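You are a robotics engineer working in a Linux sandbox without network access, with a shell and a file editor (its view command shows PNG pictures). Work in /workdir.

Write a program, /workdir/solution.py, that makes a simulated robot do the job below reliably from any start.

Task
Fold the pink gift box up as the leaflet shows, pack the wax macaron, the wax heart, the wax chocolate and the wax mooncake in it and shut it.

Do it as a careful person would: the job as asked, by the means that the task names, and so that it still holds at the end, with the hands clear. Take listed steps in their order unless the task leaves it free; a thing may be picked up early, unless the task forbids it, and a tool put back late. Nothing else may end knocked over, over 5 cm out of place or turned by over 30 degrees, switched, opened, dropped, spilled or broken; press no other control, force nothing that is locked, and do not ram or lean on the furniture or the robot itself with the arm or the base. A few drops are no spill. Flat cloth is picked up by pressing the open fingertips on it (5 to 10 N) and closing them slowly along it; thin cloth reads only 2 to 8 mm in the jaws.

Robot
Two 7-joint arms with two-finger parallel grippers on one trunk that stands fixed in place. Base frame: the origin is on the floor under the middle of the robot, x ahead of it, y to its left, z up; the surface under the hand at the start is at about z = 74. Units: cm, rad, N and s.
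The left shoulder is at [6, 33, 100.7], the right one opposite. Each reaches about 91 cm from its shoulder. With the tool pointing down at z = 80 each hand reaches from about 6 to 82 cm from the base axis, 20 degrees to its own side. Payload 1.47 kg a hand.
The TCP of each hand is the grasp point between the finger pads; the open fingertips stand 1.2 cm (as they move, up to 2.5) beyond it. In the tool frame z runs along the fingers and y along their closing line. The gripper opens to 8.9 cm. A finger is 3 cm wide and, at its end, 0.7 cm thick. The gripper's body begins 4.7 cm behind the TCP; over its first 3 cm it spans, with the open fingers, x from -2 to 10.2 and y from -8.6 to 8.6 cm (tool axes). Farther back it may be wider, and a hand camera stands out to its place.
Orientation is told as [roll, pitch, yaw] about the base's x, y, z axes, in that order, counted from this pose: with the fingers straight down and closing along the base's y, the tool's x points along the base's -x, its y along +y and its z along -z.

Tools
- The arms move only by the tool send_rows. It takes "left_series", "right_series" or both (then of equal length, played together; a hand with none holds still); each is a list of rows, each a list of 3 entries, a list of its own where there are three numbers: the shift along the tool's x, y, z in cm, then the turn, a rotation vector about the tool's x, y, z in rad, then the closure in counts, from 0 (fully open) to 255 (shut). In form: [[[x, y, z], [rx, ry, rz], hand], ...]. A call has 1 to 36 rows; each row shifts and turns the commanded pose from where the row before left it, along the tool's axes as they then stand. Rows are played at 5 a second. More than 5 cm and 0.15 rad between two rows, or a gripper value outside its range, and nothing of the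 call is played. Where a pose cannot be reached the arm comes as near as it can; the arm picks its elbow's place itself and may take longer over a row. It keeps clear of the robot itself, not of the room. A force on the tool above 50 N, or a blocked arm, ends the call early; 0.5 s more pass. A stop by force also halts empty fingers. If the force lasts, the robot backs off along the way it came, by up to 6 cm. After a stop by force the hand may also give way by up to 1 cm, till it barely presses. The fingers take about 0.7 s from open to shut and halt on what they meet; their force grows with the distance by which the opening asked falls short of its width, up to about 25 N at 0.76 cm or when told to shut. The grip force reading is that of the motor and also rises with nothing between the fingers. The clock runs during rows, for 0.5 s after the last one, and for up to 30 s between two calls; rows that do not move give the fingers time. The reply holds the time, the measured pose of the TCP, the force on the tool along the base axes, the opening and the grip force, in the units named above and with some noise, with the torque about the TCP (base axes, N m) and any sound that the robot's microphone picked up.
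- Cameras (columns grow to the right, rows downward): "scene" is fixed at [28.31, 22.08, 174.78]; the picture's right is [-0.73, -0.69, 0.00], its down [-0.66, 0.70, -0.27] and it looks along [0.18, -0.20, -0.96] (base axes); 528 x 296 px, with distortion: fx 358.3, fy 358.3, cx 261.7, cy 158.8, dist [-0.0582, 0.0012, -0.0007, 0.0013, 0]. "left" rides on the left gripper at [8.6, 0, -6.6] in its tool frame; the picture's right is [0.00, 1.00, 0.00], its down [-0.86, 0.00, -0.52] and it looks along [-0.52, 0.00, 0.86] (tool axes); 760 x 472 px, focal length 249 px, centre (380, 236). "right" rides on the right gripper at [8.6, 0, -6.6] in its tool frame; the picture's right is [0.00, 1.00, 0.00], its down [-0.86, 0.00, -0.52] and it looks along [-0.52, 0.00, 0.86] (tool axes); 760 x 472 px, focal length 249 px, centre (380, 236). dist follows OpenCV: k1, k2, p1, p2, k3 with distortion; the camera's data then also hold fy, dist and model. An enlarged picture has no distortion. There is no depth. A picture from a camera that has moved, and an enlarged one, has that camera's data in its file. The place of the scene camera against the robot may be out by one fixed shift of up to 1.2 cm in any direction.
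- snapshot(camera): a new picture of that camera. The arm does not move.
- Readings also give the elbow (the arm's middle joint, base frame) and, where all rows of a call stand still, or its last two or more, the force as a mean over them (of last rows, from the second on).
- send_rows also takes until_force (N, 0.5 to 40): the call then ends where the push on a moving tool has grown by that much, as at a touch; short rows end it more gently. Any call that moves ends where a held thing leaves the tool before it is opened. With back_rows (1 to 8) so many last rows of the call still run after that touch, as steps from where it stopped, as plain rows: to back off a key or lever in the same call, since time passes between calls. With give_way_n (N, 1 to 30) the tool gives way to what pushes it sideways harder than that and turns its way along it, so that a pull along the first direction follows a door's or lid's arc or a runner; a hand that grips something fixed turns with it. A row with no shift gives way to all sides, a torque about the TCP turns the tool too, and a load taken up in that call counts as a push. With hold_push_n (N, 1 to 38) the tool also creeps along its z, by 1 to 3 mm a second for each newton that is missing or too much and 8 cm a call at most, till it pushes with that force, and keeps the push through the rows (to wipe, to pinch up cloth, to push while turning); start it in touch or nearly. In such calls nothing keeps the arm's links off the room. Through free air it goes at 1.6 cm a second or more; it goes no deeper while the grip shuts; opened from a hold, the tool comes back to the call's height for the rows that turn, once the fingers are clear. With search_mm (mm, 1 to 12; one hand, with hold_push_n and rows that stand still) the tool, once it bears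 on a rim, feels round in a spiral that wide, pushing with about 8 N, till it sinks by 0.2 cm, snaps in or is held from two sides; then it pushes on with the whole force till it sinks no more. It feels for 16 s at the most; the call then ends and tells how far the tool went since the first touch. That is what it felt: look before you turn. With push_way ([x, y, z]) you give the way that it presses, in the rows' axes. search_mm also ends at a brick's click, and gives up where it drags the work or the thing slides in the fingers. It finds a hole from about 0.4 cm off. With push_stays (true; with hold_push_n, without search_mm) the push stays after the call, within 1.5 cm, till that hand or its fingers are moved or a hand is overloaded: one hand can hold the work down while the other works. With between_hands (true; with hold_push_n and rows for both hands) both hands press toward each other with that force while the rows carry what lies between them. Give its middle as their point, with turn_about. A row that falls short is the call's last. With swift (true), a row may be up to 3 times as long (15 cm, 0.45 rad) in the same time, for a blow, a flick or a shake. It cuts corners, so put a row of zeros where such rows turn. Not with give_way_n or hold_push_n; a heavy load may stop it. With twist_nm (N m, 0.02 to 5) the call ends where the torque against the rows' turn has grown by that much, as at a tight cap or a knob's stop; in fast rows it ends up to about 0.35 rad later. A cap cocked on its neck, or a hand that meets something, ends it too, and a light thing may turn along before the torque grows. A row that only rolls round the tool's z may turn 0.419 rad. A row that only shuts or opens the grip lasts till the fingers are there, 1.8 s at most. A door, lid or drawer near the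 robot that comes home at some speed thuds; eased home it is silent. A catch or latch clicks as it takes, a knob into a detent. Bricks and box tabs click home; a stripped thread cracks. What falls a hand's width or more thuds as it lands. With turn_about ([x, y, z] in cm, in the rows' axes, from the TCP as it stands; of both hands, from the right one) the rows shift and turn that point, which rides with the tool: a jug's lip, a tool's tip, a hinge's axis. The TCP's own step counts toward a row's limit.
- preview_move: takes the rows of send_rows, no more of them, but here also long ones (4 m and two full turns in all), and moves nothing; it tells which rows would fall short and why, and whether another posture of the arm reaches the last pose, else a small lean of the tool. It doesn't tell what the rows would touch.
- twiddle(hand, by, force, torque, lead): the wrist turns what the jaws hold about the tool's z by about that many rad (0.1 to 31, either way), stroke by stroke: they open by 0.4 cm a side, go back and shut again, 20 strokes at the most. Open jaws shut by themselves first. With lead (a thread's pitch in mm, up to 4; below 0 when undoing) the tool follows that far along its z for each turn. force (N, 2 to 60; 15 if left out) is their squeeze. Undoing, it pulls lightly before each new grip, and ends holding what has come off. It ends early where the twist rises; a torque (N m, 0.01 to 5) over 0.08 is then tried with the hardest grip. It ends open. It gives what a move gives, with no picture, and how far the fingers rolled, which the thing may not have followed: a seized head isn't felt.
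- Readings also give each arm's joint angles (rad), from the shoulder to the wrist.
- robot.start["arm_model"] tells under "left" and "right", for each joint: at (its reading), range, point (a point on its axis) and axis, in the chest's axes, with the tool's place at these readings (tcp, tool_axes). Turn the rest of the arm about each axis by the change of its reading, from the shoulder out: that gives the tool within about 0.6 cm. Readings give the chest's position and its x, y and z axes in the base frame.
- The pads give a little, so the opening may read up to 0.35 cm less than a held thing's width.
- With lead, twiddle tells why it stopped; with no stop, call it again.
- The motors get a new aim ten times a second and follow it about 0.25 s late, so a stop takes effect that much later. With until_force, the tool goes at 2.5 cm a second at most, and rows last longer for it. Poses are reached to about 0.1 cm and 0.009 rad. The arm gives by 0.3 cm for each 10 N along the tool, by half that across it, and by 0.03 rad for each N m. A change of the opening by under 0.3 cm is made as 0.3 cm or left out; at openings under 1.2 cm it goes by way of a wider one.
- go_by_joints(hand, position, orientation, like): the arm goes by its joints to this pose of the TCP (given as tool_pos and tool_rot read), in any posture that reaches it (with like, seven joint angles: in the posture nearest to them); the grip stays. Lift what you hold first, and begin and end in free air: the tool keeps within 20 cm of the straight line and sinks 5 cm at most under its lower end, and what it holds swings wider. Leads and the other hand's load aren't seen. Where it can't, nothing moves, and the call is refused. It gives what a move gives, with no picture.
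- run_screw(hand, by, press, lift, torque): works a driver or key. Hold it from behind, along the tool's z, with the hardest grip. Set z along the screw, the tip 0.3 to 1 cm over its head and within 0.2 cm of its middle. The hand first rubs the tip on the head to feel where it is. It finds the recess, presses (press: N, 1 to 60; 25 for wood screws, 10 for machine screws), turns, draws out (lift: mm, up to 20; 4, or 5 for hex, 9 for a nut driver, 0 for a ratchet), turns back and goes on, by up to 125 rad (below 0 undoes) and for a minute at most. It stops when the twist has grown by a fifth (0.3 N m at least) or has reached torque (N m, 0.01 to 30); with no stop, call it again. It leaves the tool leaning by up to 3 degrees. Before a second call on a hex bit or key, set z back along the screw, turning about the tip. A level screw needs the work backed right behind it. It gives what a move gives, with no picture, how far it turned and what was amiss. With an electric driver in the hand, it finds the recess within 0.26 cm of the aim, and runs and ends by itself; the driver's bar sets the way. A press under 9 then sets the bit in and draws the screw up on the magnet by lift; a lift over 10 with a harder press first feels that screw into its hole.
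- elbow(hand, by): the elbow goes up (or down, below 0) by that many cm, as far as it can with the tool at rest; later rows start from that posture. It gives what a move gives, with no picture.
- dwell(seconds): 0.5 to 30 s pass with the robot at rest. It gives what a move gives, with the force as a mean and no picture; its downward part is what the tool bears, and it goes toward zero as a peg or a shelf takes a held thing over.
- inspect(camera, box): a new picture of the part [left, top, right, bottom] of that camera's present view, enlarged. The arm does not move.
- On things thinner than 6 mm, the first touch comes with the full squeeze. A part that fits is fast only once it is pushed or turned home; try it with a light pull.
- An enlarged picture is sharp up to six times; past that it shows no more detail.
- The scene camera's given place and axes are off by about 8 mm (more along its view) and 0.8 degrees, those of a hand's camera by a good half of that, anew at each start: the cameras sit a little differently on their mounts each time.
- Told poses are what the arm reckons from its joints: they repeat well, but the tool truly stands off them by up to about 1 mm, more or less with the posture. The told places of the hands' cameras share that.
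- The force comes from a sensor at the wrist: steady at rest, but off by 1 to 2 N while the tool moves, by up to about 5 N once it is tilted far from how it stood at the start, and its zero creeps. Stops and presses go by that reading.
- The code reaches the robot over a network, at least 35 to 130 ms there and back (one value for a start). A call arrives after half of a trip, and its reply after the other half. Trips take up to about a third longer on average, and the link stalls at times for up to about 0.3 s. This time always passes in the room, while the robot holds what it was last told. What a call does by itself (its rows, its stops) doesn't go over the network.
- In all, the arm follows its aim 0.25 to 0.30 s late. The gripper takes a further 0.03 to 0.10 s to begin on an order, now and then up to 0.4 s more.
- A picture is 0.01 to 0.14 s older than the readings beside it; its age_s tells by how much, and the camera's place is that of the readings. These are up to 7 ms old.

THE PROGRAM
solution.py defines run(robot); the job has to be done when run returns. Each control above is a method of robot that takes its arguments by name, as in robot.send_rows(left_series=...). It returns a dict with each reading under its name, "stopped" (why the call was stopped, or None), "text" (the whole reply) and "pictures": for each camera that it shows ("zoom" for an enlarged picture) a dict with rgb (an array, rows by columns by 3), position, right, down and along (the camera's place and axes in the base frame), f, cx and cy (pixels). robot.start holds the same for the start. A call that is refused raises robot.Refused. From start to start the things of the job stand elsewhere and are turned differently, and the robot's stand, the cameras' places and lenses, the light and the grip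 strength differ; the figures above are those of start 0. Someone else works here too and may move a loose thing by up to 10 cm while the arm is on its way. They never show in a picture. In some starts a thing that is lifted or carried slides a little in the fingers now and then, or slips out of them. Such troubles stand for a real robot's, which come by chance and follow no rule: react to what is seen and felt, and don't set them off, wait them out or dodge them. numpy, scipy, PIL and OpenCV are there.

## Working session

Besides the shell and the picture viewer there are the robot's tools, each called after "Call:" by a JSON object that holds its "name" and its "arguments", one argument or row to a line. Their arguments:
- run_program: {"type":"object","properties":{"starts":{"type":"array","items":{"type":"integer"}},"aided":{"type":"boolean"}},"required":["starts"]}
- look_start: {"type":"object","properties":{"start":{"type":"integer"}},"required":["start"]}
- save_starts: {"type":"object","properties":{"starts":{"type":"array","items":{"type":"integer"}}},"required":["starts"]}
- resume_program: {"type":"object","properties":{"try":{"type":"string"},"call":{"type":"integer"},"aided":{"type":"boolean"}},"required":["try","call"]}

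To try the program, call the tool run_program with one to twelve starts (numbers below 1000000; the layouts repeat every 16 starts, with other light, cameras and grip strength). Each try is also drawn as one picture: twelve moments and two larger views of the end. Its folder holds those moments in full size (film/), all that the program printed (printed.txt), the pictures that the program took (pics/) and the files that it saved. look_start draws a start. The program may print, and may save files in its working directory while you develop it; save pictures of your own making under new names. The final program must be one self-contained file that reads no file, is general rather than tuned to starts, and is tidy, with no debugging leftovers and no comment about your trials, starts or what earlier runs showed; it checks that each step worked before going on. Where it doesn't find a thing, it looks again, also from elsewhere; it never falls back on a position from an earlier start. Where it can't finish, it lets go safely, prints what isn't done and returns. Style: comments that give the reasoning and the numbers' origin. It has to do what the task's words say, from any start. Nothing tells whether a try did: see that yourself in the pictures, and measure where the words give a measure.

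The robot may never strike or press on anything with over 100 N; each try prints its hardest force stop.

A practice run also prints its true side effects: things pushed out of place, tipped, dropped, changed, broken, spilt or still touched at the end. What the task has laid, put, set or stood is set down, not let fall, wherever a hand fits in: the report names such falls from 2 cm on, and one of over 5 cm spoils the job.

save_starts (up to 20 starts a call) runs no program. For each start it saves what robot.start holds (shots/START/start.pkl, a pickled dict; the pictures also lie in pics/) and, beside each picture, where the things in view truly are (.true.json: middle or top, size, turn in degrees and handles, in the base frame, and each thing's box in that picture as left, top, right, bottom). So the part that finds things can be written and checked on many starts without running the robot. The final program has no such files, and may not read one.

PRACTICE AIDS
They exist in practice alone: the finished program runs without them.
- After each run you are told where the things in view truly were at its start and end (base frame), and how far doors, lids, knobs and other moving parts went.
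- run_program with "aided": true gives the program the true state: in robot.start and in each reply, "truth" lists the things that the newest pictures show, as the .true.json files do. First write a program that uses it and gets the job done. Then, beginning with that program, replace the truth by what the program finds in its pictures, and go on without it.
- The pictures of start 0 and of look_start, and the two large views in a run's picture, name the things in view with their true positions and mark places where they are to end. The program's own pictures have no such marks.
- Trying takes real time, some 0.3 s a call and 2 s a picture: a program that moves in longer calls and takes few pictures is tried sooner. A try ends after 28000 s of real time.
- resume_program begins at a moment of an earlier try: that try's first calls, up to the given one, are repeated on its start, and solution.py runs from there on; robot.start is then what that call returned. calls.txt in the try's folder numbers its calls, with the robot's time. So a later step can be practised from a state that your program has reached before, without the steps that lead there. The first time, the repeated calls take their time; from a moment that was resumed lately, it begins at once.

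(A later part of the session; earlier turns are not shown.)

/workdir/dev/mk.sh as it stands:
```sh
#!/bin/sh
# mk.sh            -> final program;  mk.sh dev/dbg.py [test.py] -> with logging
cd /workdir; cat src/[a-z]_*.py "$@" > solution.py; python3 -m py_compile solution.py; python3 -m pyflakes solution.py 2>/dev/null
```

```bash
cd /workdir && cat src/f_bench.py
```

```text
# ---------------------------------------------------------------------------- looking, carrying

# Views of the whole table: TCP x, y, z, the camera's heading and the lean, for the left hand.
# The first of a pair shows the near edge and the blank, the second the table's two ends.
SURVEYS = (((46, 19, 98, 180, 10), (54, 24, 100, -90, 0)),
           ((44, 30, 104, 140, 0), (60, 17, 102, -50, 0)))
LEANS = (0, 12, -12, 24, -24, 34, -34)  # a leaning hand reaches farther


def gripper_outline(width):
    """The gripper's lowest corners and, last, the wrist: from the fingertips, in tool axes."""
    half, tcp = width / 2, -beyond(width)
    knuckle = 5.1 + 0.39 * width
    rings = [((-1.55, 0, 1.55), (half + 0.3,), 0), ((-0.75, 0.75), (half + 1.25,), -1),
             ((-1.5, 1.5), (half + 2.5,), tcp - 2.5), ((-1.5, 1.5), (knuckle,), tcp - 4),
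             ((-2, 3.7), (0, 2.5, 5.1), tcp - 4.7), ((7, 9, 10.8), (0, 2.2), tcp - 6),
             ((-5.7,), (0, 1.5), tcp - 7.5), ((-5, 5), (3.5,), -WRIST), ((0,), (6,), -WRIST)]
    corners = [(x, s * y, z) for xs, ys, z in rings for x in xs for y in ys for s in (-1, 1)]
    return np.array(corners + [(0, 0, -WRIST)])


class Grasp:
    """A way to take a sweet and to carry it: the camera's heading at both ends, and a lean."""

    def __init__(self, sweet, pick, put, lean):
        self.pick, self.put = pick, put
        self.cramped = False  # something is in the fingers' way, or forces a wrong grip on them
        # The lean is about the closing line, so both pads come equally low: to 0.35 cm.
        self.leant = aim(vec(sin(lean), 0, -cos(lean)), X)
        self.low = 0.35 + 1.55 * abs(sin(lean))
        self.aim_at(sweet)

    def aim_at(self, sweet):
        if sweet.name == "chocolate":  # square to its sides
            self.pick += (sweet.yaw - self.pick + 45) % 90 - 45
        self.place = sweet.middle(self.pick)
        self.width = sweet.width(self.pick + 90)
        self.opening = self.width + 1.8

    def pose(self, place, lift, share, width):
        """With the sweet's foot that high over a place, and that share of the turn made."""
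        axes = turn(Z, self.pick + share * (self.put - self.pick)) @ self.leant
        return vec(*place, TABLE + self.low + lift) - axes[:, 2] * beyond(self.width), axes, width


class Bench(Rig):
    """What is known of the table and the sweets, and the means to move things about on it."""

    def __init__(self, robot):
        super().__init__(robot)
        self.table, self.sweets = None, {}

    def spread(self, x, y, z, camera, lean):
        """Hold the hands high over the table, in mirrored poses."""
        for hand in self.hands:
            way = level(hand.side * camera)
            hand.rise(20)
            hand.swing((vec(x, hand.side * y, z), aim(way * sin(lean) - Z * cos(lean), way), 0.0))

    def overview(self, views):
        pictures = []
        for view in views:
            self.spread(*view)
            pictures += [self.picture(hand) for hand in self.hands]
        return pictures

    def survey(self):
        """Find the blank and the sweets, and map the table; look again for what is missing."""
        pictures, cameras = [], [hand.camera for hand in self.hands]
        for views in SURVEYS:
            pictures += self.overview(views)
            self.box = Box(55, 0, 180)
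            self.box.search(pictures, 20, 48)
            self.box.fit(pictures, reach=1.5)
            self.box.fit(pictures, cameras=cameras)
            support = self.box.fit(pictures, cameras=cameras, reach=0.4)
            self.note_sweets(pictures)
            if support > 0.6 and len(self.sweets) == len(SIZES):
                self.table = Table(pictures, self.box, self.sweets.values())
                return
        missing = [name for name in SIZES if name not in self.sweets] or ["blank"]
        raise Trouble("not found: " + ", ".join(missing))

    def note_sweets(self, pictures):
        """Keep up with the sweets that these pictures show, and tell which they are."""
        seen = {name: sweet for name in SIZES if (sweet := find_sweet(name, pictures))}
        for sweet in seen.values():
            u, v, _ = self.box.from_world(vec(*sweet.centre, TABLE))
            sweet.packed = abs(u) < 4.6 and -2.9 < v < 4.0  # within the wings and the flap
        self.sweets.update(seen)
        return seen

    def seek(self, name):
        for views in SURVEYS:
            if name in self.note_sweets(self.overview(views)):
                return
        raise Trouble(f"the {name} is nowhere to be seen")

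    def look(self, hands, scans=()):
        """Fit the box to new pictures; each scan names creases and the angles to try for them."""
        pictures, box = [self.picture(hand) for hand in hands], self.box
        believed, scanned = dict(box.state), [name for creases, _ in scans for name in creases]
        best, most = None, 0.4  # a wrong fit finds a third of its edges at most
        for case in ("in place", "nudged", "moved"):
            box.state.update(believed)
            if case == "moved":
                box.search(pictures, 12, 24)
            if case != "in place":
                box.fit(pictures, reach=1.5)
            for creases, options in scans:
                box.scan(pictures, creases, options)
            support = box.fit(pictures, scanned, reach=0.8)
            if support > most:
                best, most = dict(box.state), support + 0.05
            if support > (0.9 if scans and case == "in place" else 0.8):
                break
        box.state.update(best or believed)
        if not best:
            raise Trouble("the box is not to be made out")
        self.note_sweets(pictures)
        return pictures

    def refine(self, hands):
        """Look in the middle of a step, which cannot go on if the box has been moved."""
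        origin, yaw = self.box.origin, self.box["yaw"]
        pictures = self.look(hands)
        if norm(self.box.origin - origin) > 2 or abs(wrap(self.box["yaw"] - yaw)) > 10:
            raise Trouble("the box has been moved")
        return pictures

    def hover(self):
        """Hold both hands over the box."""
        points = {self.left: vec(0, -8, 12), self.right: vec(0, 12, 12)}
        views = {hand: (point, hand.reaching(point)) for hand, point in points.items()}
        if self.box["back wall"] > 15 and self.box["lid"] < 75:
            # The lid stands up, and each camera sees the face of the wing across from it.
            views = {self.left: (vec(0, -4, 16), leaning(0, -25, X)),
                     self.right: (vec(0, 17, 22), leaning(0, 0, -X))}
        for hand in sorted(self.hands, key=lambda h: -h.side * h.goal[1]):  # the inner one first
            hand.rise(views[hand][0][2] - 2)
            hand.travel(*views[hand])

    def stand_by(self, scans=()):
        """Look at the box with both hands; if need be, find it again from higher up."""
        self.hover()
        with suppress(Trouble):
            return self.look(self.hands, scans)
        self.spread(*SURVEYS[0][0])
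        self.look(self.hands, scans)
        self.hover()
        return self.look(self.hands, scans)

    def step_aside(self, hand):
        place = vec(42, 30 * hand.side, TABLE + 26)
        if norm(hand.pose[0] - place) > 1:
            hand.rise(20)
            hand.swing((place, aim(-Z, X), 0.0))

    def other(self, hand):
        return self.left if hand is self.right else self.right

    def calibrate(self):
        """Find how the cameras sit, from close views of the flat blank in two headings each."""
        pictures = self.refine(self.hands)
        self.left.travel(vec(2, -8, 15), leaning(0, 0, -Y))
        self.right.travel(vec(2, 14, 15), leaning(0, 0, Y))
        pictures += self.refine(self.hands)
        for reach in (0.6, 0.3):
            self.box.fit(pictures, cameras=[hand.camera for hand in self.hands], reach=reach)

    # ------------------------------------------------------------------------ sliding the box

    def slide(self, goal):
        """Push the box along the table with both hands, far apart so that they can turn it.

        The fingertips grip the card only a little better than the table does, so it makes
        about three quarters of their way. With more than 7 N on them it would judder.
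        """
        points = {self.left: vec(0, -12 if self.box["front wall"] < 10 else 1, 0),
                  self.right: vec(0, 19, 0)}
        axes = {hand: hand.reaching(point) for hand, point in points.items()}
        self.move({hand: [hand.at(points[hand] + 12 * Z, axes[hand]),
                          hand.at(points[hand] + 3 * Z, axes[hand])] for hand in self.hands})
        for hand in self.hands:
            hand.tare()
            if not hand.to(points[hand] - 0.5 * Z, step=0.4, until_force=3) or hand.tip[2] > 1.5:
                raise Trouble("the fingers did not meet the card")
            points[hand] = hand.goal - 7 / STIFFNESS * Z
        way = max(norm(goal.to_world(p) - self.box.to_world(p)) for p in points.values())
        shares = np.r_[0, np.linspace(0, 1.3 + 0.2 / way, int(1.5 * way) + 3)]
        self.move(self.riding(goal, shares, points, axes))
        gave = {hand: (hand.goal - hand.tip) * [1, 1, 0] for hand in self.hands}
        self.move({hand: [hand.at(points[hand] + gave[hand])] for hand in self.hands})
        self.move({hand: [hand.at(points[hand] + 10 * Z)] for hand in self.hands})
        self.box.state.update(self.box.toward(goal, 1))

    def riding(self, goal, shares, points, axes):
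        """Paths on which hands keep to their points of the box while it goes toward the goal."""
        paths = {hand: [] for hand in points}
        for place in [self.box.toward(goal, share) for share in shares]:
            self.box.state.update(place)
            for hand, path in paths.items():
                path.append(hand.at(points[hand], axes[hand]))
        return paths

    def pinch_front(self, height):
        """Hold the tray by its double front wall, which is 1 cm thick, down to that height."""
        self.left.travel(vec(0, -5.5, 12), leaning(0, 0, -X), 3.0)
        self.refine([self.left])
        self.left.along([vec(0, -5.5, 6), vec(0, -5.5, height)])
        if not 0.6 < self.left.grip(0.0) < 1.4:
            raise Trouble("the front wall is not in the jaws")

    def pull(self, goal):
        """Move the finished tray by its front wall, gripped above the tops of any sweets in it."""
        hand = self.left
        self.step_aside(self.right)
        self.pinch_front(2.7)
        self.move(self.riding(goal, np.linspace(0, 1, 9), {hand: hand.goal},
                              {hand: leaning(0, 0, -X)}), step=1.0)
        hand.grip(3.0)

    def swept(self, goal, outline):
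        """Cells that the outline passes over as the box slides to the goal."""
        places = [Box(**self.box.toward(goal, share)) for share in np.linspace(0, 1, 9)]
        return np.any([self.table.covered(place.to_world(outline)) for place in places], 0)

    def settle(self, goal, barred):
        """Take every loose sweet out of the barred cells and the box's way, then move the box."""
        tray = self.box["front wall"] > 82
        # Only the lifting of the near side needs an exact distance from the table's edge.
        slack = vec(0.7, 1.2, 4) * (1 if self.box["near side"] < 35 else 1.8)
        for _ in range(12):
            off = vec(*(self.box.origin - goal.origin)[:2], wrap(self.box["yaw"] - goal["yaw"]))
            placed = all(abs(off) < slack)
            card = self.box.from_world(self.box.points(BLANK.panel, BLANK.point + BLANK.outward))
            keep_clear = barred if placed else barred | self.swept(goal, card)
            in_way = [sweet for sweet in self.sweets.values() if not (tray and sweet.packed)
                      and self.table.read(keep_clear, sweet.outline).any()]
            if in_way:
                self.carry(in_way[0].name, keep_clear)
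            elif placed:
                return
            else:
                (self.pull if tray else self.slide)(goal)
            self.stand_by()
        raise Trouble("the box could not be brought to a clear place")

    # ------------------------------------------------------------------------ carrying sweets

    def surroundings(self, sweet):
        others = [other for other in self.sweets.values() if other.name != sweet.name]
        return self.table.heights(self.box, others)

    def free_spot(self, hand, sweet, barred):
        """The nearest place outside the barred cells with room for the fingers all round."""
        table, heights = self.table, self.surroundings(sweet)

        def lack(taken, wanted):
            return np.maximum(wanted - distance_transform_edt(~taken) * table.CELL, 0)

        cost = np.linalg.norm(table.points - sweet.centre, axis=2)
        cost += 100 * (lack(barred, 3.3) + lack(~table.on_top, 3) + lack(heights > 0.1, 3.3))
        cost += 4 * lack(heights > 1, 5.6) + 2 * lack(heights > 6, 9)
        cost += 10 * np.maximum(np.linalg.norm(table.points - hand.shoulder[:2], axis=2) - REACH, 0)
        cost += 5 * np.maximum(abs(table.points[..., 1]) - 38, 0)  # the room's wall is near there
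        return table.points[np.unravel_index(cost.argmin(), cost.shape)]

    def route(self, hand, start, end, heights):
        """Places and lifts for a low carry, with 1.2 cm to spare for a sweet that sags."""
        # The sweet and the fingers span 4 cm from the path; the knuckles, 4.5 cm higher, span 8.5.
        beneath, beside = cv2.dilate(heights, disc(4.0)), cv2.dilate(heights, disc(8.5)) - 4.5
        across = unit((end - start)[::-1] * [1, -1] + 1e-6)
        routes = []
        for bulge in (0, -4, 4, -8, 8, -12, 12):
            length = np.hypot(norm(end - start), 2.2 * bulge)
            shares = np.linspace(0, 1, max(3, int(length / 1.5)))[:, None]
            places = start + shares * (end - start) + bulge * np.sin(np.pi * shares) * across
            lifts = np.pad(self.table.read(beneath, places), 1, "edge")
            lifts = np.max([lifts[:-2], lifts[1:-1], lifts[2:]], 0) + 1.2
            cost = 0.05 * length * lifts.mean() + 5 * max(lifts.max() - 5.7, 0)
            cost += 0.1 * length * np.clip(self.table.read(beside, places) - lifts, 0, 3).mean()
            cost += 20 * (1 - self.table.read(self.table.on_top, places - [1.5, 0]).mean())
            cost += 3 * max(max(map(hand.stretch, places)) - REACH, 0)
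            routes.append((cost, places, lifts))
        return min(routes, key=lambda route: route[0])[1:]

    def plan_grasp(self, hand, sweet, spot, put, failed):
        """The grasp with the most room from start to end, other than those that have failed."""
        table, heights = self.table, self.surroundings(sweet)
        places, lifts = self.route(hand, sweet.centre, spot, heights)
        heights[table.points[..., 1] < min(-47, sweet.centre[1] - 8.5)] = 40  # the room's wall
        layers = [cv2.dilate(heights, disc(margin)) for margin in (0.4, 1.3)]
        tips = np.column_stack([np.vstack([sweet.centre, places, spot]), np.r_[0, lifts, 0.3]])
        shares = np.r_[0, np.linspace(0, 1, len(places)), 1]
        weights = np.r_[1, np.full(len(places), 2 / len(places)), 1]
        # The last joint turns the camera by 160 degrees at most from straight outward.
        outward, oblong = hand.outward(sweet.centre), sweet.name == "chocolate"
        twists = (wrap(sweet.yaw - outward + np.arange(0, 360, 90)) if oblong
                  else np.arange(-160, 161, 10))
        puts = hand.outward(spot) + np.arange(-150, 151, 15) if put is None else [put]
        options = []
        for pick, put, lean in product(outward + twists[abs(twists) < 161], puts, LEANS):
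            if len(puts) > 1 and abs(put - pick) > 100:
                continue
            grasp = Grasp(sweet, pick, put, lean)
            turns = np.exp(1j * np.radians(pick + shares * (put - pick)))[:, None]
            jaws = [gripper_outline(width) for width in (grasp.opening, grasp.width)]
            corners = np.array([jaws[0]] + [jaws[1]] * (len(tips) - 1)) @ grasp.leant.T
            flat = tips[:, :1] + 1j * tips[:, 1:2] + turns * (corners @ [1, 1j, 0])
            over = tips[:, 2:] + grasp.low + corners[..., 2]
            under = np.dstack([flat.real, flat.imag])
            hits, near = (np.clip(table.read(layer, under) - over, 0, 2).sum(1) for layer in layers)
            cost = weights @ (10 * hits + 0.3 * near)
            stretch = abs(flat[:, -1] - complex(*hand.shoulder[:2]))
            inward = abs(flat[:, 0] - complex(*hand.shoulder[:2])) - stretch
            cost += 8 * max(stretch.max() - REACH, 0) + 0.08 * abs(lean) + 0.008 * abs(put - pick)
            # Near the shoulder, a wrist that leans toward it would come straight and lock.
            cost += 3 * max((inward - 1.6 - 0.25 * np.maximum(stretch - 35, 0)).max(), 0)
            cost += 0.004 * abs(pick - outward) + 0.004 * abs(put - hand.outward(spot))
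            cost += 5 * sum(abs(wrap(pick - other.pick)) < 35 for other in failed)
            # The chocolate only fits the box, and the fingers with it, along the front wall.
            askew = oblong * abs(sin(sweet.yaw + put - pick - self.box["yaw"]))
            # Of the others, the narrowest way across is the one that does not twist out.
            cost += 60 * askew if oblong else 2 * grasp.width
            grasp.cramped = hits[0] > 0.5 or askew > 0.5
            options.append((cost, grasp))
        return min(options, key=lambda option: option[0])[1]

    def pick_up(self, hand, name, grasp):
        """Grip a sweet, looking at it twice on the way down. Tells whether that worked."""
        sweet = self.sweets[name]
        hand.pad = np.zeros(3)
        hand.rise(12)
        hand.swing(grasp.pose(grasp.place, 12, 0, grasp.opening))
        for lift in (5, 0):
            if name not in self.note_sweets([self.picture(hand)]):
                self.seek(name)
                return False
            if norm(self.sweets[name].centre - sweet.centre) > 1.5:
                return False  # it has been moved, so the plan no longer holds
            grasp.aim_at(self.sweets[name])
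            on_card = 0.3 * (0 < self.table.read(self.surroundings(sweet), grasp.place) < 1)
            hand.go(grasp.pose(grasp.place, max(lift, 2.6), 0, grasp.opening))
        if hand.go(grasp.pose(grasp.place, on_card, 0, grasp.opening), step=0.6, until_force=5):
            if hand.tip[2] > grasp.low + 0.6:
                return False  # a finger came down on something
        if abs(hand.grip(0.0) - grasp.width) > 1.1:
            hand.grip(grasp.opening)
            return False
        return True

    def landing(self, slot):
        """Where to come down for a slot: midway between the front wall and what lies behind."""
        behind = [5.45]  # the back ears
        for sweet in self.sweets.values():
            u, v = ((sweet.outline - self.box.origin[:2]) @ self.box.axes[:2, :2]).T
            if sweet.packed and abs(u.mean() - slot[0]) < 4 and v.mean() > slot[1] + 2:
                behind.append(v.min())
        return vec(slot[0], np.clip((min(behind) - 5.05) / 2, slot[1] - 0.8, slot[1]), 0)

    def bring(self, hand, name, grasp, spot, slot=None):
        """Carry the gripped sweet and lower it by touch. Tells whether its place was free."""
        places, lifts = self.route(hand, grasp.place, spot, self.surroundings(self.sweets[name]))
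        shares = np.linspace(0, 1, len(places))
        hand.go(*[grasp.pose(*stop, 0.0) for stop in zip(places, lifts, shares)], step=1.6)
        if slot is not None:
            self.look([hand])
            if norm(self.box.to_world(slot)[:2] - spot) > 0.9:
                return False
            landing = self.landing(slot)
            spot = self.box.to_world(landing)[:2]
            hand.go(grasp.pose(spot, lifts[-1], 1, 0.0))
        if hand.read("width") < 2:
            raise Trouble(f"the {name} has slipped out")
        hand.go(grasp.pose(spot, -0.3, 1, 0.0), step=0.4, until_force=3)
        if hand.tip[2] > grasp.low + 1.6:
            return False
        if slot is not None:  # just clear of the floor, it may nudge a neighbour aside
            hand.along([hand.goal + 0.2 * Z, hand.goal + 0.2 * Z + slot - landing], step=0.3)
        return True

    def put_down(self, hand, name, grasp, spot, slot):
        """Set the gripped sweet down; where it came from, if its place is taken or has moved."""
        self.carrier, width, free = hand, hand.read("width"), True
        try:
            free = self.bring(hand, name, grasp, spot, slot)
            if not free:
                grasp.pick, grasp.put, grasp.place, spot = grasp.put, grasp.pick, spot, grasp.place
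                self.bring(hand, name, grasp, spot)
        except Trouble:
            if hand.read("width") > 2:  # still held, so the stop was not a slip
                self.lower_load()
        self.carrier = None
        hand.grip(width + 0.8)
        if not free:
            raise Trouble(f"the {name}'s place is not as it was")

    def lower_load(self):
        """Bring a held sweet straight down until it bears on something."""
        self.carrier.by(-Z * self.carrier.goal[2], step=0.4, until_force=3)

    def carry(self, name, barred, slot=None):
        """Take a sweet out of the barred cells, or lay it in a slot of the box."""
        failed, freed = [], False
        for _ in range(8):
            sweet = self.sweets[name]
            if slot is None:
                hand = min(self.hands, key=lambda hand: hand.stretch(sweet.centre))
                spot, put = self.free_spot(hand, sweet, barred), None
            else:  # from the front, the camera away from the lid and the jaws along the wall
                hand, spot = self.left, self.box.to_world(slot)[:2]
                put = wrap(self.box["yaw"] - 90)
            grasp = self.plan_grasp(hand, sweet, spot, put, failed)
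            if slot is not None and grasp.cramped and not freed:
                self.carry(name, barred)  # by any grip, to where the right one has room
                freed = True
                continue
            self.step_aside(self.other(hand))
            if not self.pick_up(hand, name, grasp):
                if norm(self.sweets[name].centre - sweet.centre) < 1.5:
                    failed.append(grasp)
                hand.rise(9)
                continue
            self.put_down(hand, name, grasp, spot, slot)
            hand.rise(9)
            if slot is None:
                pictures, within = [self.picture(hand)], 2.5
            else:
                hand.to(vec(slot[0] / 2, 3, 13), leaning(0, 0, -Y), 0.0)  # no wall hides it here
                pictures, within = self.refine([hand]), 1.2
                spot = self.box.to_world(slot)[:2]
            if name not in self.note_sweets(pictures):
                self.seek(name)
            if norm(self.sweets[name].centre - spot) < within:
                return
        raise Trouble(f"the {name} could not be carried to its place")
```

```bash
cd /workdir && cat src/g_fold.py
```

```text
# ---------------------------------------------------------------------------- folding

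# A crease springs back to about 0.6 of the angle at which it has been held for 15 s (to 0.5
# without the wait), so every panel is folded well past where it is to stand.
SETTING_TIME = 15
ENDS = {"far": -1, "near": 1}


class Arc:
    """Points about a crease of the base, in the upright plane through the middle of its panel."""

    def __init__(self, crease, out, length):
        self.crease, self.out, self.length = crease, out, length

    def __call__(self, more, angle, rise=0.0):
        """That much farther from the crease than the panel's edge is, and that much higher."""
        return self.crease + (self.length + more) * self.radial(angle) + rise * Z

    def radial(self, angle):
        return self.out * cos(angle) + Z * sin(angle)


def hold_base(bench, hand):
    """Press the base on the table with the hand leant far away, to leave the other its room."""
    point, lean = (vec(0, -1, 1.1), -33) if hand.side > 0 else (vec(0, 2.5, 1.1), 36)
    axes = leaning(0, lean, -hand.side * Y)
    hand.travel(point + vec(0, -4 * hand.side, 11), axes)
    bench.refine([hand])
    hand.press(point, axes, 20)


def drag_up(bench, hand, arc, camera, push, stride, roll):
    """Carry a flat panel's cut edge up on the pad by friction. Returns the angle reached.

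    No finger gets under 0.3 cm of card, but a pad that presses on the cut edge, toward the
    crease, takes it along. The push is kept up by feel along the arc. With `roll`, one corner
    of the pad takes the edge, and the hand then rolls so that the other comes down behind it.
    """
    holder, out = bench.holder, arc.out
    upright = turn(Z, roll / 4) @ leaning(*5 * out[:2], camera)
    hand.to(arc(0.6, 0, 2.5), upright, 4.4)
    hand.tare()
    hand.to(arc(0.6, 0, -0.15), step=0.5)
    hand.to(arc(-0.5, 0, -0.15), step=0.25)
    gripping, reached = False, 0
    for _ in range(40):
        tip = hand.tip - arc.crease
        angle = heading((tip @ out, tip[2]))
        radial, force = arc.radial(angle), hand.force
        if (gripping and reached > 3 and force @ radial < 1.5) or tip @ radial < arc.length - 1.5:
            break  # the edge has slid off the pad
        reached = angle
        if angle > 40:
            break
        lack = push * (1 if angle < 25 else 0.9) - force @ radial
        inward = np.clip(lack / 13, -0.2, 0.4)
        if gripping and lack < 2.5:
            step, inward = stride, inward + stride ** 2 / arc.length
        else:  # first take the fingertip's weight off the table
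            step = 0 if gripping else 0.05 * np.clip(force[2] - 2, -2, 4)
            gripping |= lack < 1.2 and force[2] < 4.5
        rolled = turn(out, roll * np.clip(angle / 12, 0, 1)) @ upright
        corner = 1.4 * (hand.pose[1][:, 0] @ bench.box.axes - rolled[:, 0])  # it is to stay put
        goal = hand.goal + arc.radial(angle + 90) * step - radial * inward + corner
        # The table's friction bears 4 N of the push, and the holding hand the rest.
        borne = -out * max(0, min(push, force @ out + 3) - 4)
        bench.move({hand: [hand.at(goal, rolled)], holder: [holder.trimmed(borne)]}, step=0.7)
    away = [arc(0.1, 0.9 * reached, 0.1), arc(0.8, 0.7 * reached, 0.3), arc(0.8, 0, 1.5)]
    bench.move({hand: list(map(hand.at, away)), holder: [holder.trimmed()]}, step=0.7)
    return reached


def lift_edge(bench, hand, arc, camera, push, stride, roll=0):
    """Raise a panel that lies flat, and end with the pad's face behind its edge."""
    hand.pad = out = arc.out
    # An edge that slips off early stays a little raised, which gives the next pass a better hold.
    if not any(drag_up(bench, hand, arc, camera, push, stride, roll) > 36 for _ in range(4)):
        raise Trouble("the edge does not come up")
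    hand.to(arc(0.7, 0, 1), leaning(*12 * out[:2], camera))
    hand.to(arc(0.4, 0, 0.2), step=0.7)
    touched, stride = False, min(arc.length / 4, 2.2)
    for _ in range(30):
        tip, felt = hand.tip - arc.crease, hand.force @ out
        lost = felt < 0.7 if touched else tip @ out < 0.7 * arc.length
        if lost or tip[2] > 0.55 * arc.length - 1.1:
            break
        touched |= felt > 2
        inward = np.clip((0.65 * push - felt) / 15 + 0.12 * stride * touched, 0, 0.5 * stride)
        hand.by(0.28 * stride * touched * Z - inward * out)


def fold_sides(bench):
    """Leaflet step 2: both sides up."""
    box, hand = bench.box, bench.right
    hold_base(bench, bench.left)
    for end, sign in ENDS.items():
        if box[end + " side"] > 66:
            continue
        hand.pad = np.zeros(3)
        hand.along([vec(0, 12, 12), vec(12 * sign, 3, 10)])
        bench.refine([hand])
        arc = Arc(vec(7.65 * sign, 1, 0), sign * X, 3.95)
        if box[end + " side"] < 35:
            lift_edge(bench, hand, arc, Y, 10, 0.4)
            hand.along([arc(0, 75, -0.8), arc(0, 90, -0.8), arc(0, 60, -0.8), arc(0.3, 35, -0.3),
                        arc(0.3, 20, 3)], step=0.8)
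        # An open finger curls under a push on its back, so the rest is done with shut ones,
        # whose middle is 0.55 cm from their back.
        arc.crease = arc.crease + 0.55 * arc.out
        hand.pad = np.zeros(3)
        hand.to(arc(0.3, 20, 3), leaning(0, 0, Y), 0.0)
        # The ears meet the flat walls at 135 degrees; the side follows the finger to about 143.
        hand.along([arc(0.2, 20)] + [arc(0, angle, -0.7) for angle in range(36, 91, 6)]
                   + [arc(-0.7, angle, 0.15 - 0.15 * cos(angle)) for angle in (100, 112, 123, 135)])
        hand.along([arc(-0.7, angle, 0.28) for angle in (142, 149, 156)], step=0.25)
        bench.wait(SETTING_TIME)
        hand.along([arc(-0.75, angle, 0.2) for angle in (140, 125, 110, 95, 85)]
                   + [arc(-0.35, 75, -0.3), arc(0.65, 60, -0.3), arc(0.65, 60, 4)])
        box[end + " side"], box[end + " back ear"], box[end + " front ear"] = 85, -16, -16


def fold_ears(bench):
    """Leaflet step 3: all four ears in, each swept round by the hand on its own side."""
    box = bench.box
    for hand, wall in ((bench.right, "back"), (bench.left, "front")):
        way = -hand.side
        due = [end for end in ENDS if box[f"{end} {wall} ear"] < 60]
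        if not due:
            continue
        hand.travel(vec(0, 13 * way, 12), leaning(0, 0, way * Y))
        hold_base(bench, bench.other(hand))
        for end in due:
            sign = ENDS[end]

            def behind(angle, gap=0.0, height=0.65):
                """Where the shut fingers touch the ear's back, 3.6 cm from its crease."""
                along = vec(-sign * sin(angle), way * cos(angle), 0)
                back = vec(sign * cos(angle), way * sin(angle), 0)
                bulk = max(abs(back) @ [0.55, 1.55, 0], abs(back) @ [1.25, 0.75, 0])  # pad or rib
                crease = vec(7.65 * sign, 5.6 * way, height)
                return crease + 3.6 * along + (bulk + HALF + gap) * back

            # The ear was bent outward while its side was folded, by up to 28 degrees.
            gap = max(2.1, 0.7 - 4.5 * sin(box[f"{end} {wall} ear"]))
            hand.to(behind(0, gap, 7))
            bench.refine([hand])
            hand.along([behind(0, gap, 7), behind(0, gap)]
                       + [behind(angle) for angle in (*range(0, 91, 10), 100, 114, 128, 142, 156)])
            # Below 80 degrees, an ear would sit on the rising wall and block it.
            bench.wait(SETTING_TIME / 3)
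            hand.along([behind(angle) for angle in np.linspace(156, 60, 8)]
                       + [behind(60, 0.5), behind(60, 0.5, 7), vec(0, 13 * way, 12)])
            box[f"{end} {wall} ear"] = 84
        bench.other(hand).rise(12)


def on_inner_wall(angle, reach):
    """A point on the back of the inner wall, turned that far over the upright front wall."""
    top = min(angle, 90)
    crease = vec(0, -5.9 + 0.7 * sin(top), 4.05 + 0.7 * cos(top))
    return crease + reach * vec(0, sin(angle), cos(angle)) + HALF * vec(0, -cos(angle), sin(angle))


def raise_front(bench):
    """Leaflet step 4: the front wall up."""
    hand, arc = bench.left, Arc(-5.9 * Y, -Y, 8.3)
    hand.travel(vec(0, -14, 10), leaning(0, 0, -X))
    hold_base(bench, bench.right)
    bench.refine([hand])
    # Its three panels curl as they rise, which would tilt the edge off the pad's tip.
    lift_edge(bench, hand, arc, -X, 6.5, 1.2, roll=-15)
    hand.along([arc(0, angle, -1) + 0.25 * min(1, 3 - angle / 30) * Y
                for angle in range(38, 91, 4)])
    # The same pad starts the two upper creases, which the jaws alone could not.
    hand.to(hand.goal, width=2.8)
    hand.along([on_inner_wall(angle, 2.9) for angle in (10, 20, 30, 40, 50, 60, 45, 30, 15)]
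               + [vec(0, -8, 7.3), vec(0, -13.5, 10.3)])
    bench.box["front wall"], bench.box["wall top"] = 47, 17


def roll_front(bench):
    """Leaflet step 5: the front wall rolled over the ears, and its tabs into their slots."""
    box, hand = bench.box, bench.left
    hand.travel(vec(0, -12, 12), leaning(0, 0, -Y))
    hold_base(bench, bench.right)
    # Sides that lean out lift the ears' corners into the wall top's way, so set them upright.
    # The finger's rib, which begins 0.9 cm over its tip, does the pushing.
    for sign in ENDS.values():
        axes = hand.reaching(vec(11.3 * sign, -2, 0), -Y)
        over, beside, against = [hand.at(vec(u * sign, -2, z) + 2.1 * axes[:, 2], axes)
                                 for u, z in ((11.3, 12.1), (11.3, 4.1), (8.55, 4.1))]
        hand.go(over, beside)
        hand.go(against, step=0.5)
        hand.go(beside, over, step=1.5)
    box["far side"] = box["near side"] = 85
    hand.to(vec(0, -14, 11), leaning(0, 0, -X))
    bench.refine([hand])
    # The inner finger brings the wall up again. Then the outer one keeps it upright, while
    # the inner one rolls the rest over it.
    arc = Arc(-5.9 * Y, -Y, 7.0)
    hand.pad = Y
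    hand.to(arc(2.5, 40, 2), leaning(0, -48, -X), 2.5)
    hand.along([arc(2, 33), arc(0, 40), arc(0, 55), arc(0, 70)])
    hand.to(vec(0, -6, 6.8), width=5.0, step=1)
    for angle in (30, 45, 60, 75, 90, 105, 120, 130, 140):
        point = on_inner_wall(angle, 3)
        jaws = point - vec(0, -6.1, min(2.2, point[2]))
        lean, width = (48, 5.0) if angle <= 60 else (heading(jaws[1:]), norm(jaws))
        hand.to(point, leaning(0, -lean, -X), width)
        # The finger lags by up to 0.3 cm here. Against a block it would bend the wrong crease.
        if angle <= 120 and hand.tip[2] > point[2] + 0.55:
            raise Trouble("the wall top does not close over the ears")
    seat_tabs(bench)


def seat_tabs(bench):
    """Squeeze the hanging inner wall against the front wall, and press its tabs home."""
    box, hand = bench.box, bench.left
    # Pushed on its face, the inner wall would jam with its tabs on the base. Pushed on its
    # lower edge, just over the base, it lifts the wall top and carries them to their slots.
    for z in (1.35, 0.9, 0.45):
        hand.to(vec(0, -3.5, z), leaning(0, 0, -X), 2.6)
        # The jaws lag by 0.2 cm at most. More means that the edge has slid up the pad, where
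        # further squeezing would bend the wall out of shape.
        if hand.read("width") > 3.05:
            hand.to(vec(0, -1, 1), width=OPEN)
            raise Trouble("the inner wall is wedged between the jaws")
    for v in np.linspace(-3.9, -5.6, 5):
        hand.to(vec(0, v, 0.45), width=v + 6.1)
    # The tabs drag on the base with about as much force as a weak grip has. Rocking the jaws
    # eases them on, until they are over their slots and the layers lie 0.95 cm thick.
    hand.pad = np.zeros(3)
    for _ in range(8):
        if hand.read("width") < 1.02:
            break
        for lean in (5, 0):
            hand.to(vec(0, -5.75, 0.6), leaning(0, lean, -X), 0.0)
    if hand.read("width") > 1.2:
        hand.to(vec(0, -6, 1), width=OPEN)
        raise Trouble("the tabs did not reach their slots")
    for width in (1.25, 1.6, 2.4):
        hand.to(vec(0, -5.5, 0.45), width=width)
    hand.by(5.5 * Z)
    box["front wall"] = box["wall top"] = box["inner wall"] = 90
    for end in ENDS:
        box[end + " side"] = box[end + " front ear"] = 89
    press_ridge(bench)
    if not bench.clicked:
        raise Trouble("the tabs did not click home")


def press_ridge(bench):
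    """Press the wall top level, which drives the tabs in. Level, it is 4.15 cm high."""
    hand, holder = bench.left, bench.holder
    hand.press(vec(0, -5.55, 4.2), leaning(0, 0, -X), 30)
    bench.holder = holder
    height = hand.tip[2]
    hand.by(2 * Z, step=0.4)
    if not 3.7 < height < 4.4:
        raise Trouble("the wall top is not level")
```

```bash
cd /workdir && cat src/h_lid.py src/i_job.py
```

```text
# ---------------------------------------------------------------------------- the lid

FRONT_FOOT = vec(0, -6.05, 0)  # the tray tips about this edge


def lid_frame(back_wall, lid=0.0, tip=0.0):
    """The lid crease's middle and the lid's axes (u, along it, off its inner face)."""
    crease = vec(0, 5.9, HALF) + turn(X, back_wall) @ vec(0, 3.9, 0)
    return FRONT_FOOT + turn(X, tip) @ (crease - FRONT_FOOT), turn(X, tip + back_wall + lid)


def raise_back_wall(bench):
    """Leaflet step 6: the back wall up, with the lid.

    A push on the lid's far edge only bends the lid's own crease. So the tray is tipped until
    the lid stands in the air, and the other hand takes it by its faces and turns it.
    """
    left, right = bench.hands
    start = max(bench.box["back wall"], 0)
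    most = max(35 - start, 0)

    def tray(tip):
        place = FRONT_FOOT + turn(X, tip) @ (vec(0, -5.5, 1.8) - FRONT_FOOT)
        return left.at(place, turn(X, tip) @ leaning(0, 0, -X))

    def on_lid(angle, tip, along=8.8, width=None):
        crease, axes = lid_frame(angle, 0, tip)
        return right.at(crease + along * axes[:, 1], axes @ aim(-Y, -X), width)

    right.travel(vec(2, 20, 24), leaning(0, 0, -X))
    bench.pinch_front(1.8)
    right.swing(on_lid(start, most, 17, 5.0))
    left.go(*map(tray, np.linspace(0, most, 8)))
    right.go(on_lid(start, most))
    if not 0.1 < right.grip(0.0) < 0.7:
        raise Trouble("the lid is not in the jaws")
    angles = np.linspace(start, 90, 19)
    tips = np.maximum(most - 0.78 * (angles - start), 0)
    bench.move({left: list(map(tray, tips)), right: list(map(on_lid, angles, tips))})
    bench.wait(SETTING_TIME)
    right.go(*[on_lid(angle, 0) for angle in range(85, 54, -5)])
    right.grip(4.0)
    right.go(on_lid(53, 0, 17))
    bench.box["back wall"] = 46
    left.grip(3.0)


def fold_wing(bench, sign):
    """Roll a wing up between the pads, then sweep it on and squeeze it against the lid."""
    hand, rest, lid = bench.right, bench.box["back wall"], bench.box["lid"]
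    held = rest + 11  # the lid is lifted off its rest, so that it follows the hand without play

    def on_wing(angle, back_wall, along=7.6, width=None):
        crease, axes = lid_frame(back_wall, lid)
        out = vec(sign * cos(angle), 0, sin(angle))
        fingers = -cos(10) * Y - sin(10) * out
        point = vec(7.25 * sign, 7.6, 0) + 2.3 * out - fingers * (along - 7.6)
        return hand.at(crease + axes @ point, axes @ aim(fingers, -sign * out), width)

    def astride(back_wall, inset, slant, width, along=7.6):
        """One pad's edge under the lid, `inset` from the wing's crease; the other over it."""
        crease, axes = lid_frame(back_wall, lid)
        across = vec(sign * sin(slant), 0, cos(slant))
        aside = vec(sign * cos(slant), 0, -sin(slant))
        point = vec(sign * (7.25 - inset), along, -HALF) + across * width / 2 + 1.4 * aside
        return hand.at(crease + axes @ point, axes @ aim(-Y, -sign * aside), width)

    def sweep(angle):
        """The upper pad on the wing's back, 2.2 cm from its crease."""
        jaws = 2.2 * level(angle) + HALF * level(angle - 90) + vec(1.7, HALF, 0)
        return astride(held, 1.7, 90 - heading(jaws), norm(jaws))

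    name = "near wing" if sign > 0 else "far wing"
    if bench.box[name] < 45:
        start = max(bench.box[name], 0)
        hand.swing(on_wing(start, rest, 17, 5.5))
        hand.go(on_wing(start, rest))
        if not 0.1 < hand.grip(0.0) < 0.7:
            raise Trouble("the wing is not in the jaws")
        hand.go(*[on_wing(angle, held) for angle in np.linspace(start, 116, 15)])
        bench.wait(SETTING_TIME)
        hand.go(*[on_wing(angle, held) for angle in (100, 90, 80, 70)], on_wing(70, rest + 3))
        hand.grip(3.0)
        hand.go(on_wing(70, rest + 3, 15))
        hand.go(astride(rest - 8, 1.7, 50, 7.0, 15.5))
    else:
        hand.swing(astride(rest - 8, 1.7, 50, 7.0, 17))
    hand.go(astride(rest - 8, 1.7, 50, 7.0), astride(held, 1.7, 50, 7.0))
    for angles in ((55, 70, 85, 85), (100, 115, 130, 130)):
        hand.go(*map(sweep, angles), step=0.7)
    hand.go(astride(held, 2.2, 0, 2.1), astride(held, 3.7, 0, 2.1), step=0.5)
    hand.go(*[astride(held, 3.7, 0, width) for width in (1.6, 1.25, 1.25)])  # to 165 degrees
    bench.wait(SETTING_TIME)
    hand.go(astride(held, 3.5, 0, 2.0), astride(held, 3, 0, 3.0), astride(held, 2.5, 0, 4.5),
            astride(rest - 3, 2.5, 0, 6.0), astride(rest - 3, 2.5, 0, 6.0, 16))
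    bench.box[name] = 97


def fold_flap(bench):
    """Crease the flap only part way: its spring against the front wall keeps the lid shut."""
    hand, rest, lid = bench.right, bench.box["back wall"], bench.box["lid"]
    low, top, start = rest - 7, 70, max(bench.box["flap"], 0)

    def on_flap(angle, back_wall, along=0.55, width=None):
        crease, axes = lid_frame(back_wall, lid)
        flap = axes @ turn(X, angle)
        return hand.at(crease + 10.85 * axes[:, 1] + along * flap[:, 1], flap @ aim(-Y, -X), width)

    hand.swing(on_flap(start, rest, 6, 6.0))
    hand.go(on_flap(start, rest))
    if not 0.1 < hand.grip(0.0) < 0.7:
        raise Trouble("the flap is not in the jaws")
    hand.go(*map(on_flap, np.linspace(start, top, 11), np.linspace(rest, low, 11)))
    bench.wait(SETTING_TIME)
    hand.go(*[on_flap(angle, low + 2) for angle in (60, 52, 44)])
    hand.grip(4.0)
    hand.go(on_flap(44, low + 2, 8))
    bench.box["flap"], bench.box["back wall"] = 38, rest - 5


def fold_lid_edges(bench):
    """Leaflet step 7: the lid's two wings and its flap in."""
    bench.right.travel(vec(2, 22, 24), leaning(0, 0, -X))
    bench.pinch_front(1.8)
    bench.left.by(-0.5 * Z)  # about 8 N on the table, against the other hand's twisting
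    for end in ("near", "far"):
        if bench.box[end + " wing"] < 86:
            fold_wing(bench, ENDS[end])
    if bench.box["flap"] < 25:
        fold_flap(bench)
    bench.left.by(0.5 * Z)
    bench.left.grip(3.0)


def shut_lid(bench):
    """Leaflet step 8: the lid down, with its flap tucked inside the front wall."""
    left, right = bench.hands
    box, behind = bench.box, leaning(0, 35, -X)

    def on_lid(back_wall, lid, along, gap):
        crease, axes = lid_frame(back_wall, lid)
        return crease + axes @ vec(-1, along, -HALF - gap)

    left.travel(vec(1, -10, 12), leaning(0, -20, -Y))
    left.press(vec(1, -6.3, 4.1), leaning(0, -20, -Y), 15)
    right.rise(22)
    right.travel(vec(-1, 28, 18), behind)
    # The fingers' back raises the lid by its end, and then their tip brings it over.
    right.along([vec(-1, 24, 6)]
                + [on_lid(angle, 0, 10.85, 0) + vec(0, 0.2, -1) for angle in range(25, 91, 5)]
                + [on_lid(90, angle, 9.5 - angle / 16, 0.4) for angle in range(10, 51, 4)])
    # Opened, one finger lies on the lid and the other behind the back wall. So this hand
    # alone keeps the lid down and bears the push on the flap, and the other is free.
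    right.pad = -Y
    right.go(*[right.at(on_lid(90, 50, along, -0.12), width=width)
               for along, width in ((5, 0.0), (4, 0.0), (4, 1.5), (4, 3.0), (4, 4.4), (4, 4.4))])
    bench.holder = None
    left.along([left.goal + vec(0, -0.3, 1.2), vec(1, -11, 7)])
    right.along([on_lid(90, angle, 3.9, -0.12) - shove * Y
                 for angle, shove in ((55, 0), (60, 0), (65, 0.2), (67, 0.4))])
    box["x"], box["y"] = box.to_world(-0.45 * Y)[:2]  # the box now bears on the rear finger
    wanted = right.goal

    def step(edge, lean=0):
        """Move the thin edge of the left fingers, while the right ones are kept where wanted."""
        axes = leaning(0, -lean, -Y)
        hold = right.goal + np.clip(wanted - right.tip, -0.3, 0.3) * [0, 0.8, 0.8]
        bench.move({left: [left.at(edge + 1.55 * axes[:, 0], axes)], right: [right.at(hold)]})

    step(vec(1, -8.85, 5.8))
    hinge = on_lid(90, 66, 10.85, -HALF) * [0, 1, 1] + vec(1, 0.05, 0)
    for angle in (15, 28, 40, 52, 62, 72, 80):
        edge = hinge - 3.15 * vec(0, cos(angle), sin(angle)) - 1.6 * Z
        edge[2] = max(edge[2], 4.55)  # just over the wall top
        step(edge)
    # The flap's tip is now inside the wall. Lower it in, while the finger leans out of the way.
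    for lean in (5, 9, 13, 16, 18):
        wanted = wanted + vec(0, -0.04, -0.17)
        step(edge - 0.008 * lean * Y, lean)
        step(edge - 0.008 * lean * Y, lean)
    left.by(vec(0, -3, 0.5))
    for _ in range(5):
        wanted[2] = max(wanted[2] - 0.25, 4.0)
        step(vec(1, -8, 5.5), 18)
    right.by(vec(0, 1.5, 3))
    box.state.update({"back wall": 87, "lid": 93, "flap": 86, "far wing": 93, "near wing": 93})
    # Gripping and pushing have tilted the wall top a little; press it level again.
    right.rise(12)
    bench.step_aside(right)
    left.to(vec(0, -5.6, 8), leaning(0, 0, -X))
    bench.refine([left])
    press_ridge(bench)


# ---------------------------------------------------------------------------- the job

# The floor plan of the flat blank with the fingers that work round it.
FOLDING_ROOM = np.array([(u, v, 0) for u, v in mirrored(
    [(3, -17.8), (8.3, -15.3), (12.6, -10.8), (14.6, -4), (14.6, 5), (12.6, 10), (11.3, 20),
     (6.4, 24.8)])])
FAR_ROOM = np.array([(-17.5, -6, 0), (-17.5, 8, 0)])  # for the knuckles beyond the far side
# Two rows that keep 0.6 cm or more from where the wings and the flap come down.
SLOTS = {"macaron": vec(-3.2, 3.0, 0), "heart": vec(3.2, 3.0, 0),
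         "chocolate": vec(-3.0, -1.9, 0), "mooncake": vec(3.2, -1.7, 0)}


def choose_places(bench):
    """Where the box is to stand for the sides, for the front wall and for the lid."""
    table, options = bench.table, []
    for x, y in product(np.arange(44, 56, 0.25), (1.5, 0, -2, -4)):
        place, inset = Box(x, y, 180), x - table.edge
        # The near side is lifted from the table or from beyond its edge, but not from the
        # edge itself; and the base's middle has to be well on the table.
        cost = 20 * max(5 - inset, 0) + 20 * max(min(inset - 9.6, 14.2 - inset), 0)
        cost += 10 * max(bench.right.stretch(place.to_world(vec(-15, 1, 0))) - REACH, 0)
        room = table.covered(place.to_world(np.vstack([FOLDING_ROOM, FAR_ROOM])))
        cost += 0.3 * np.sum(room * (table.clutter > 1.5))
        cost += 3 * sum(table.read(room, sweet.outline).any() for sweet in bench.sweets.values())
        cost += (y < 0) + (inset < 9) + 0.03 * abs(x - 50)
        options.append((cost, x, y))
    _, x, y = min(options)
    firm = max(x, table.edge + 9.3)  # the whole tray on the table, to bear the press on its wall
    # Farther to the right, the arm that reaches round the lid would come near the room's wall.
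    return Box(x, y, 180), Box(firm, y, 180), Box(firm, max(y, 1), 180)


def lid_room(bench, place):
    """Where no sweet may lie once the lid is up, since the left hand then packs them all."""
    points = bench.table.points
    u, v = np.moveaxis((points - place.origin[:2]) @ place.axes[:2, :2], -1, 0)
    beyond_reach = np.linalg.norm(points - bench.left.shoulder[:2], axis=2) > REACH + 4.5
    return (v > 0) | ((abs(u) < 14.6) & (v > -7.8)) | ((abs(u) < 1.2) & (v > -16)) | beyond_reach


def clear_for_folding(bench, place):
    bench.settle(place, bench.table.covered(place.to_world(FOLDING_ROOM)) > 0)


def clear_for_lid(bench, place):
    if bench.box["lid"] < 30:  # once it is coming down, it covers the wall to pull the tray by
        bench.settle(place, lid_room(bench, place))


def pack(bench):
    for name, slot in SLOTS.items():
        if not bench.sweets[name].packed:
            bench.carry(name, lid_room(bench, bench.box), slot)


def each(creases, top):
    """Scans of single creases over all the angles at which they may stand."""
    return [((crease,), [(angle,) for angle in range(-8, top, 4)]) for crease in creases]


def at_least(creases, angle):
    return lambda bench: min(bench.box[crease] for crease in creases) > angle


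SIDES, WINGS = [end + " side" for end in ENDS], [end + " wing" for end in ENDS]
EARS = [f"{end} {wall} ear" for end in ENDS for wall in ("back", "front")]
# Panels that hang together are scanned together, over the shapes that they may be left in.
SIDE_SCANS = [((f"{end} side", f"{end} back ear", f"{end} front ear"),
               [(angle, 0, 0) for angle in range(0, 36, 4)]
               + [(angle, ear, ear) for angle in range(36, 100, 4) for ear in (-6, -16, -26)])
              for end in ENDS]
FRONT_SCAN = (("front wall", "wall top", "inner wall"),
              [(angle, 0, 0) for angle in range(0, 31, 5)]
              + list(product(range(35, 71, 5), (15, 35, 55), (0, 20, 40, 60))) + [(90, 90, 90)])
BACK_SCAN = (("back wall", "lid"), list(product(range(0, 67, 6), range(-6, 37, 6))))
LID_SCAN = (("back wall", "lid", "flap"),
            [(np.interp(angle, [0, 40, 93], [42, 60, 87]), angle,
              np.interp(angle, [0, 60, 93], [38, 50, 86])) for angle in range(0, 94, 3)])

# Each step: its words, what is cleared first and for which of the box's places, the work,
# the creases to measure afterwards, and the check on what the pictures then show.
Step = namedtuple("Step", "words clear place work scans done")
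STEPS = [
    Step("lay the blank ready", clear_for_folding, 0, Bench.calibrate, (), lambda bench: True),
    Step("fold the sides up", clear_for_folding, 0, fold_sides, SIDE_SCANS,
         at_least(SIDES, 66)),
    Step("fold the ears in", clear_for_folding, 1, fold_ears, each(SIDES + EARS, 100),
         at_least(EARS, 60)),
    Step("raise the front wall", clear_for_folding, 1, raise_front, [FRONT_SCAN],
         at_least(["front wall"], 35)),
    Step("roll it over", clear_for_folding, 1, roll_front, [FRONT_SCAN],
         at_least(["front wall"], 82)),
    Step("raise the back wall", clear_for_lid, 2, raise_back_wall, [BACK_SCAN],
         at_least(["back wall"], 30)),
    Step("fold the wings and the flap in", clear_for_lid, 2, fold_lid_edges,
         [BACK_SCAN] + each(WINGS + ["flap"], 120),
         lambda bench: at_least(WINGS, 86)(bench) and bench.box["flap"] > 25),
    Step("pack the sweets", clear_for_lid, 2, pack, (),
         lambda bench: all(sweet.packed for sweet in bench.sweets.values())),
    Step("shut the lid", clear_for_lid, 2, shut_lid, [LID_SCAN],
         lambda bench: bench.box["back wall"] + bench.box["lid"] > 172),
]


def let_go(bench):
    """Set down what is carried, loosen the jaws and draw both hands back along their fingers."""
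    if bench.carrier and bench.carrier.read("width") > 2:
        bench.lower_load()
    bench.carrier = None
    if bench.holder:
        bench.holder.rise(bench.holder.goal[2] + 2.5)
    for hand in bench.hands:
        if hand.read("width") > 0.1:
            hand.grip(min(hand.read("width") + 1.5, OPEN))
    for hand in bench.hands:
        if hand.goal[2] < 16:
            with suppress(Trouble):  # part of the way is enough
                hand.by(-6 * hand.pose[1][:, 2] @ bench.box.axes, step=1.5)


def do(bench, step, places):
    """Do a step until the pictures show that it has worked."""
    for _ in range(4):
        try:
            step.clear(bench, places[step.place])
            step.work(bench)
            worked = True
        except Trouble as trouble:
            print("Trying again, since", trouble)
            let_go(bench)
            worked = False
        bench.stand_by(step.scans)
        if worked and step.done(bench):
            return
    raise Trouble("it did not work in four tries")


def run(robot):
    bench, due = Bench(robot), list(STEPS)
    try:
        bench.survey()
        places = choose_places(bench)
        bench.stand_by()
        while due:
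            do(bench, due[0], places)
            due.pop(0)
        print("The box is folded, packed and shut.")
    except Trouble as trouble:
        print(f"Stopped, since {trouble}. Not done: {'; '.join(step.words for step in due)}.")
        with suppress(Trouble):
            let_go(bench)
    for hand in bench.hands:
        with suppress(Trouble):
            bench.step_aside(hand)
```

```bash
cd /workdir && sh dev/mk.sh; wc -l solution.py; grep -n -i -E "truth|open\(|pickle|dbg|debug" solution.py; cp solution.py dev/final_v1.py; md5sum solution.py
```

```text
1875 solution.py
7d3da4286834c49965718ad865814e8d  solution.py
```

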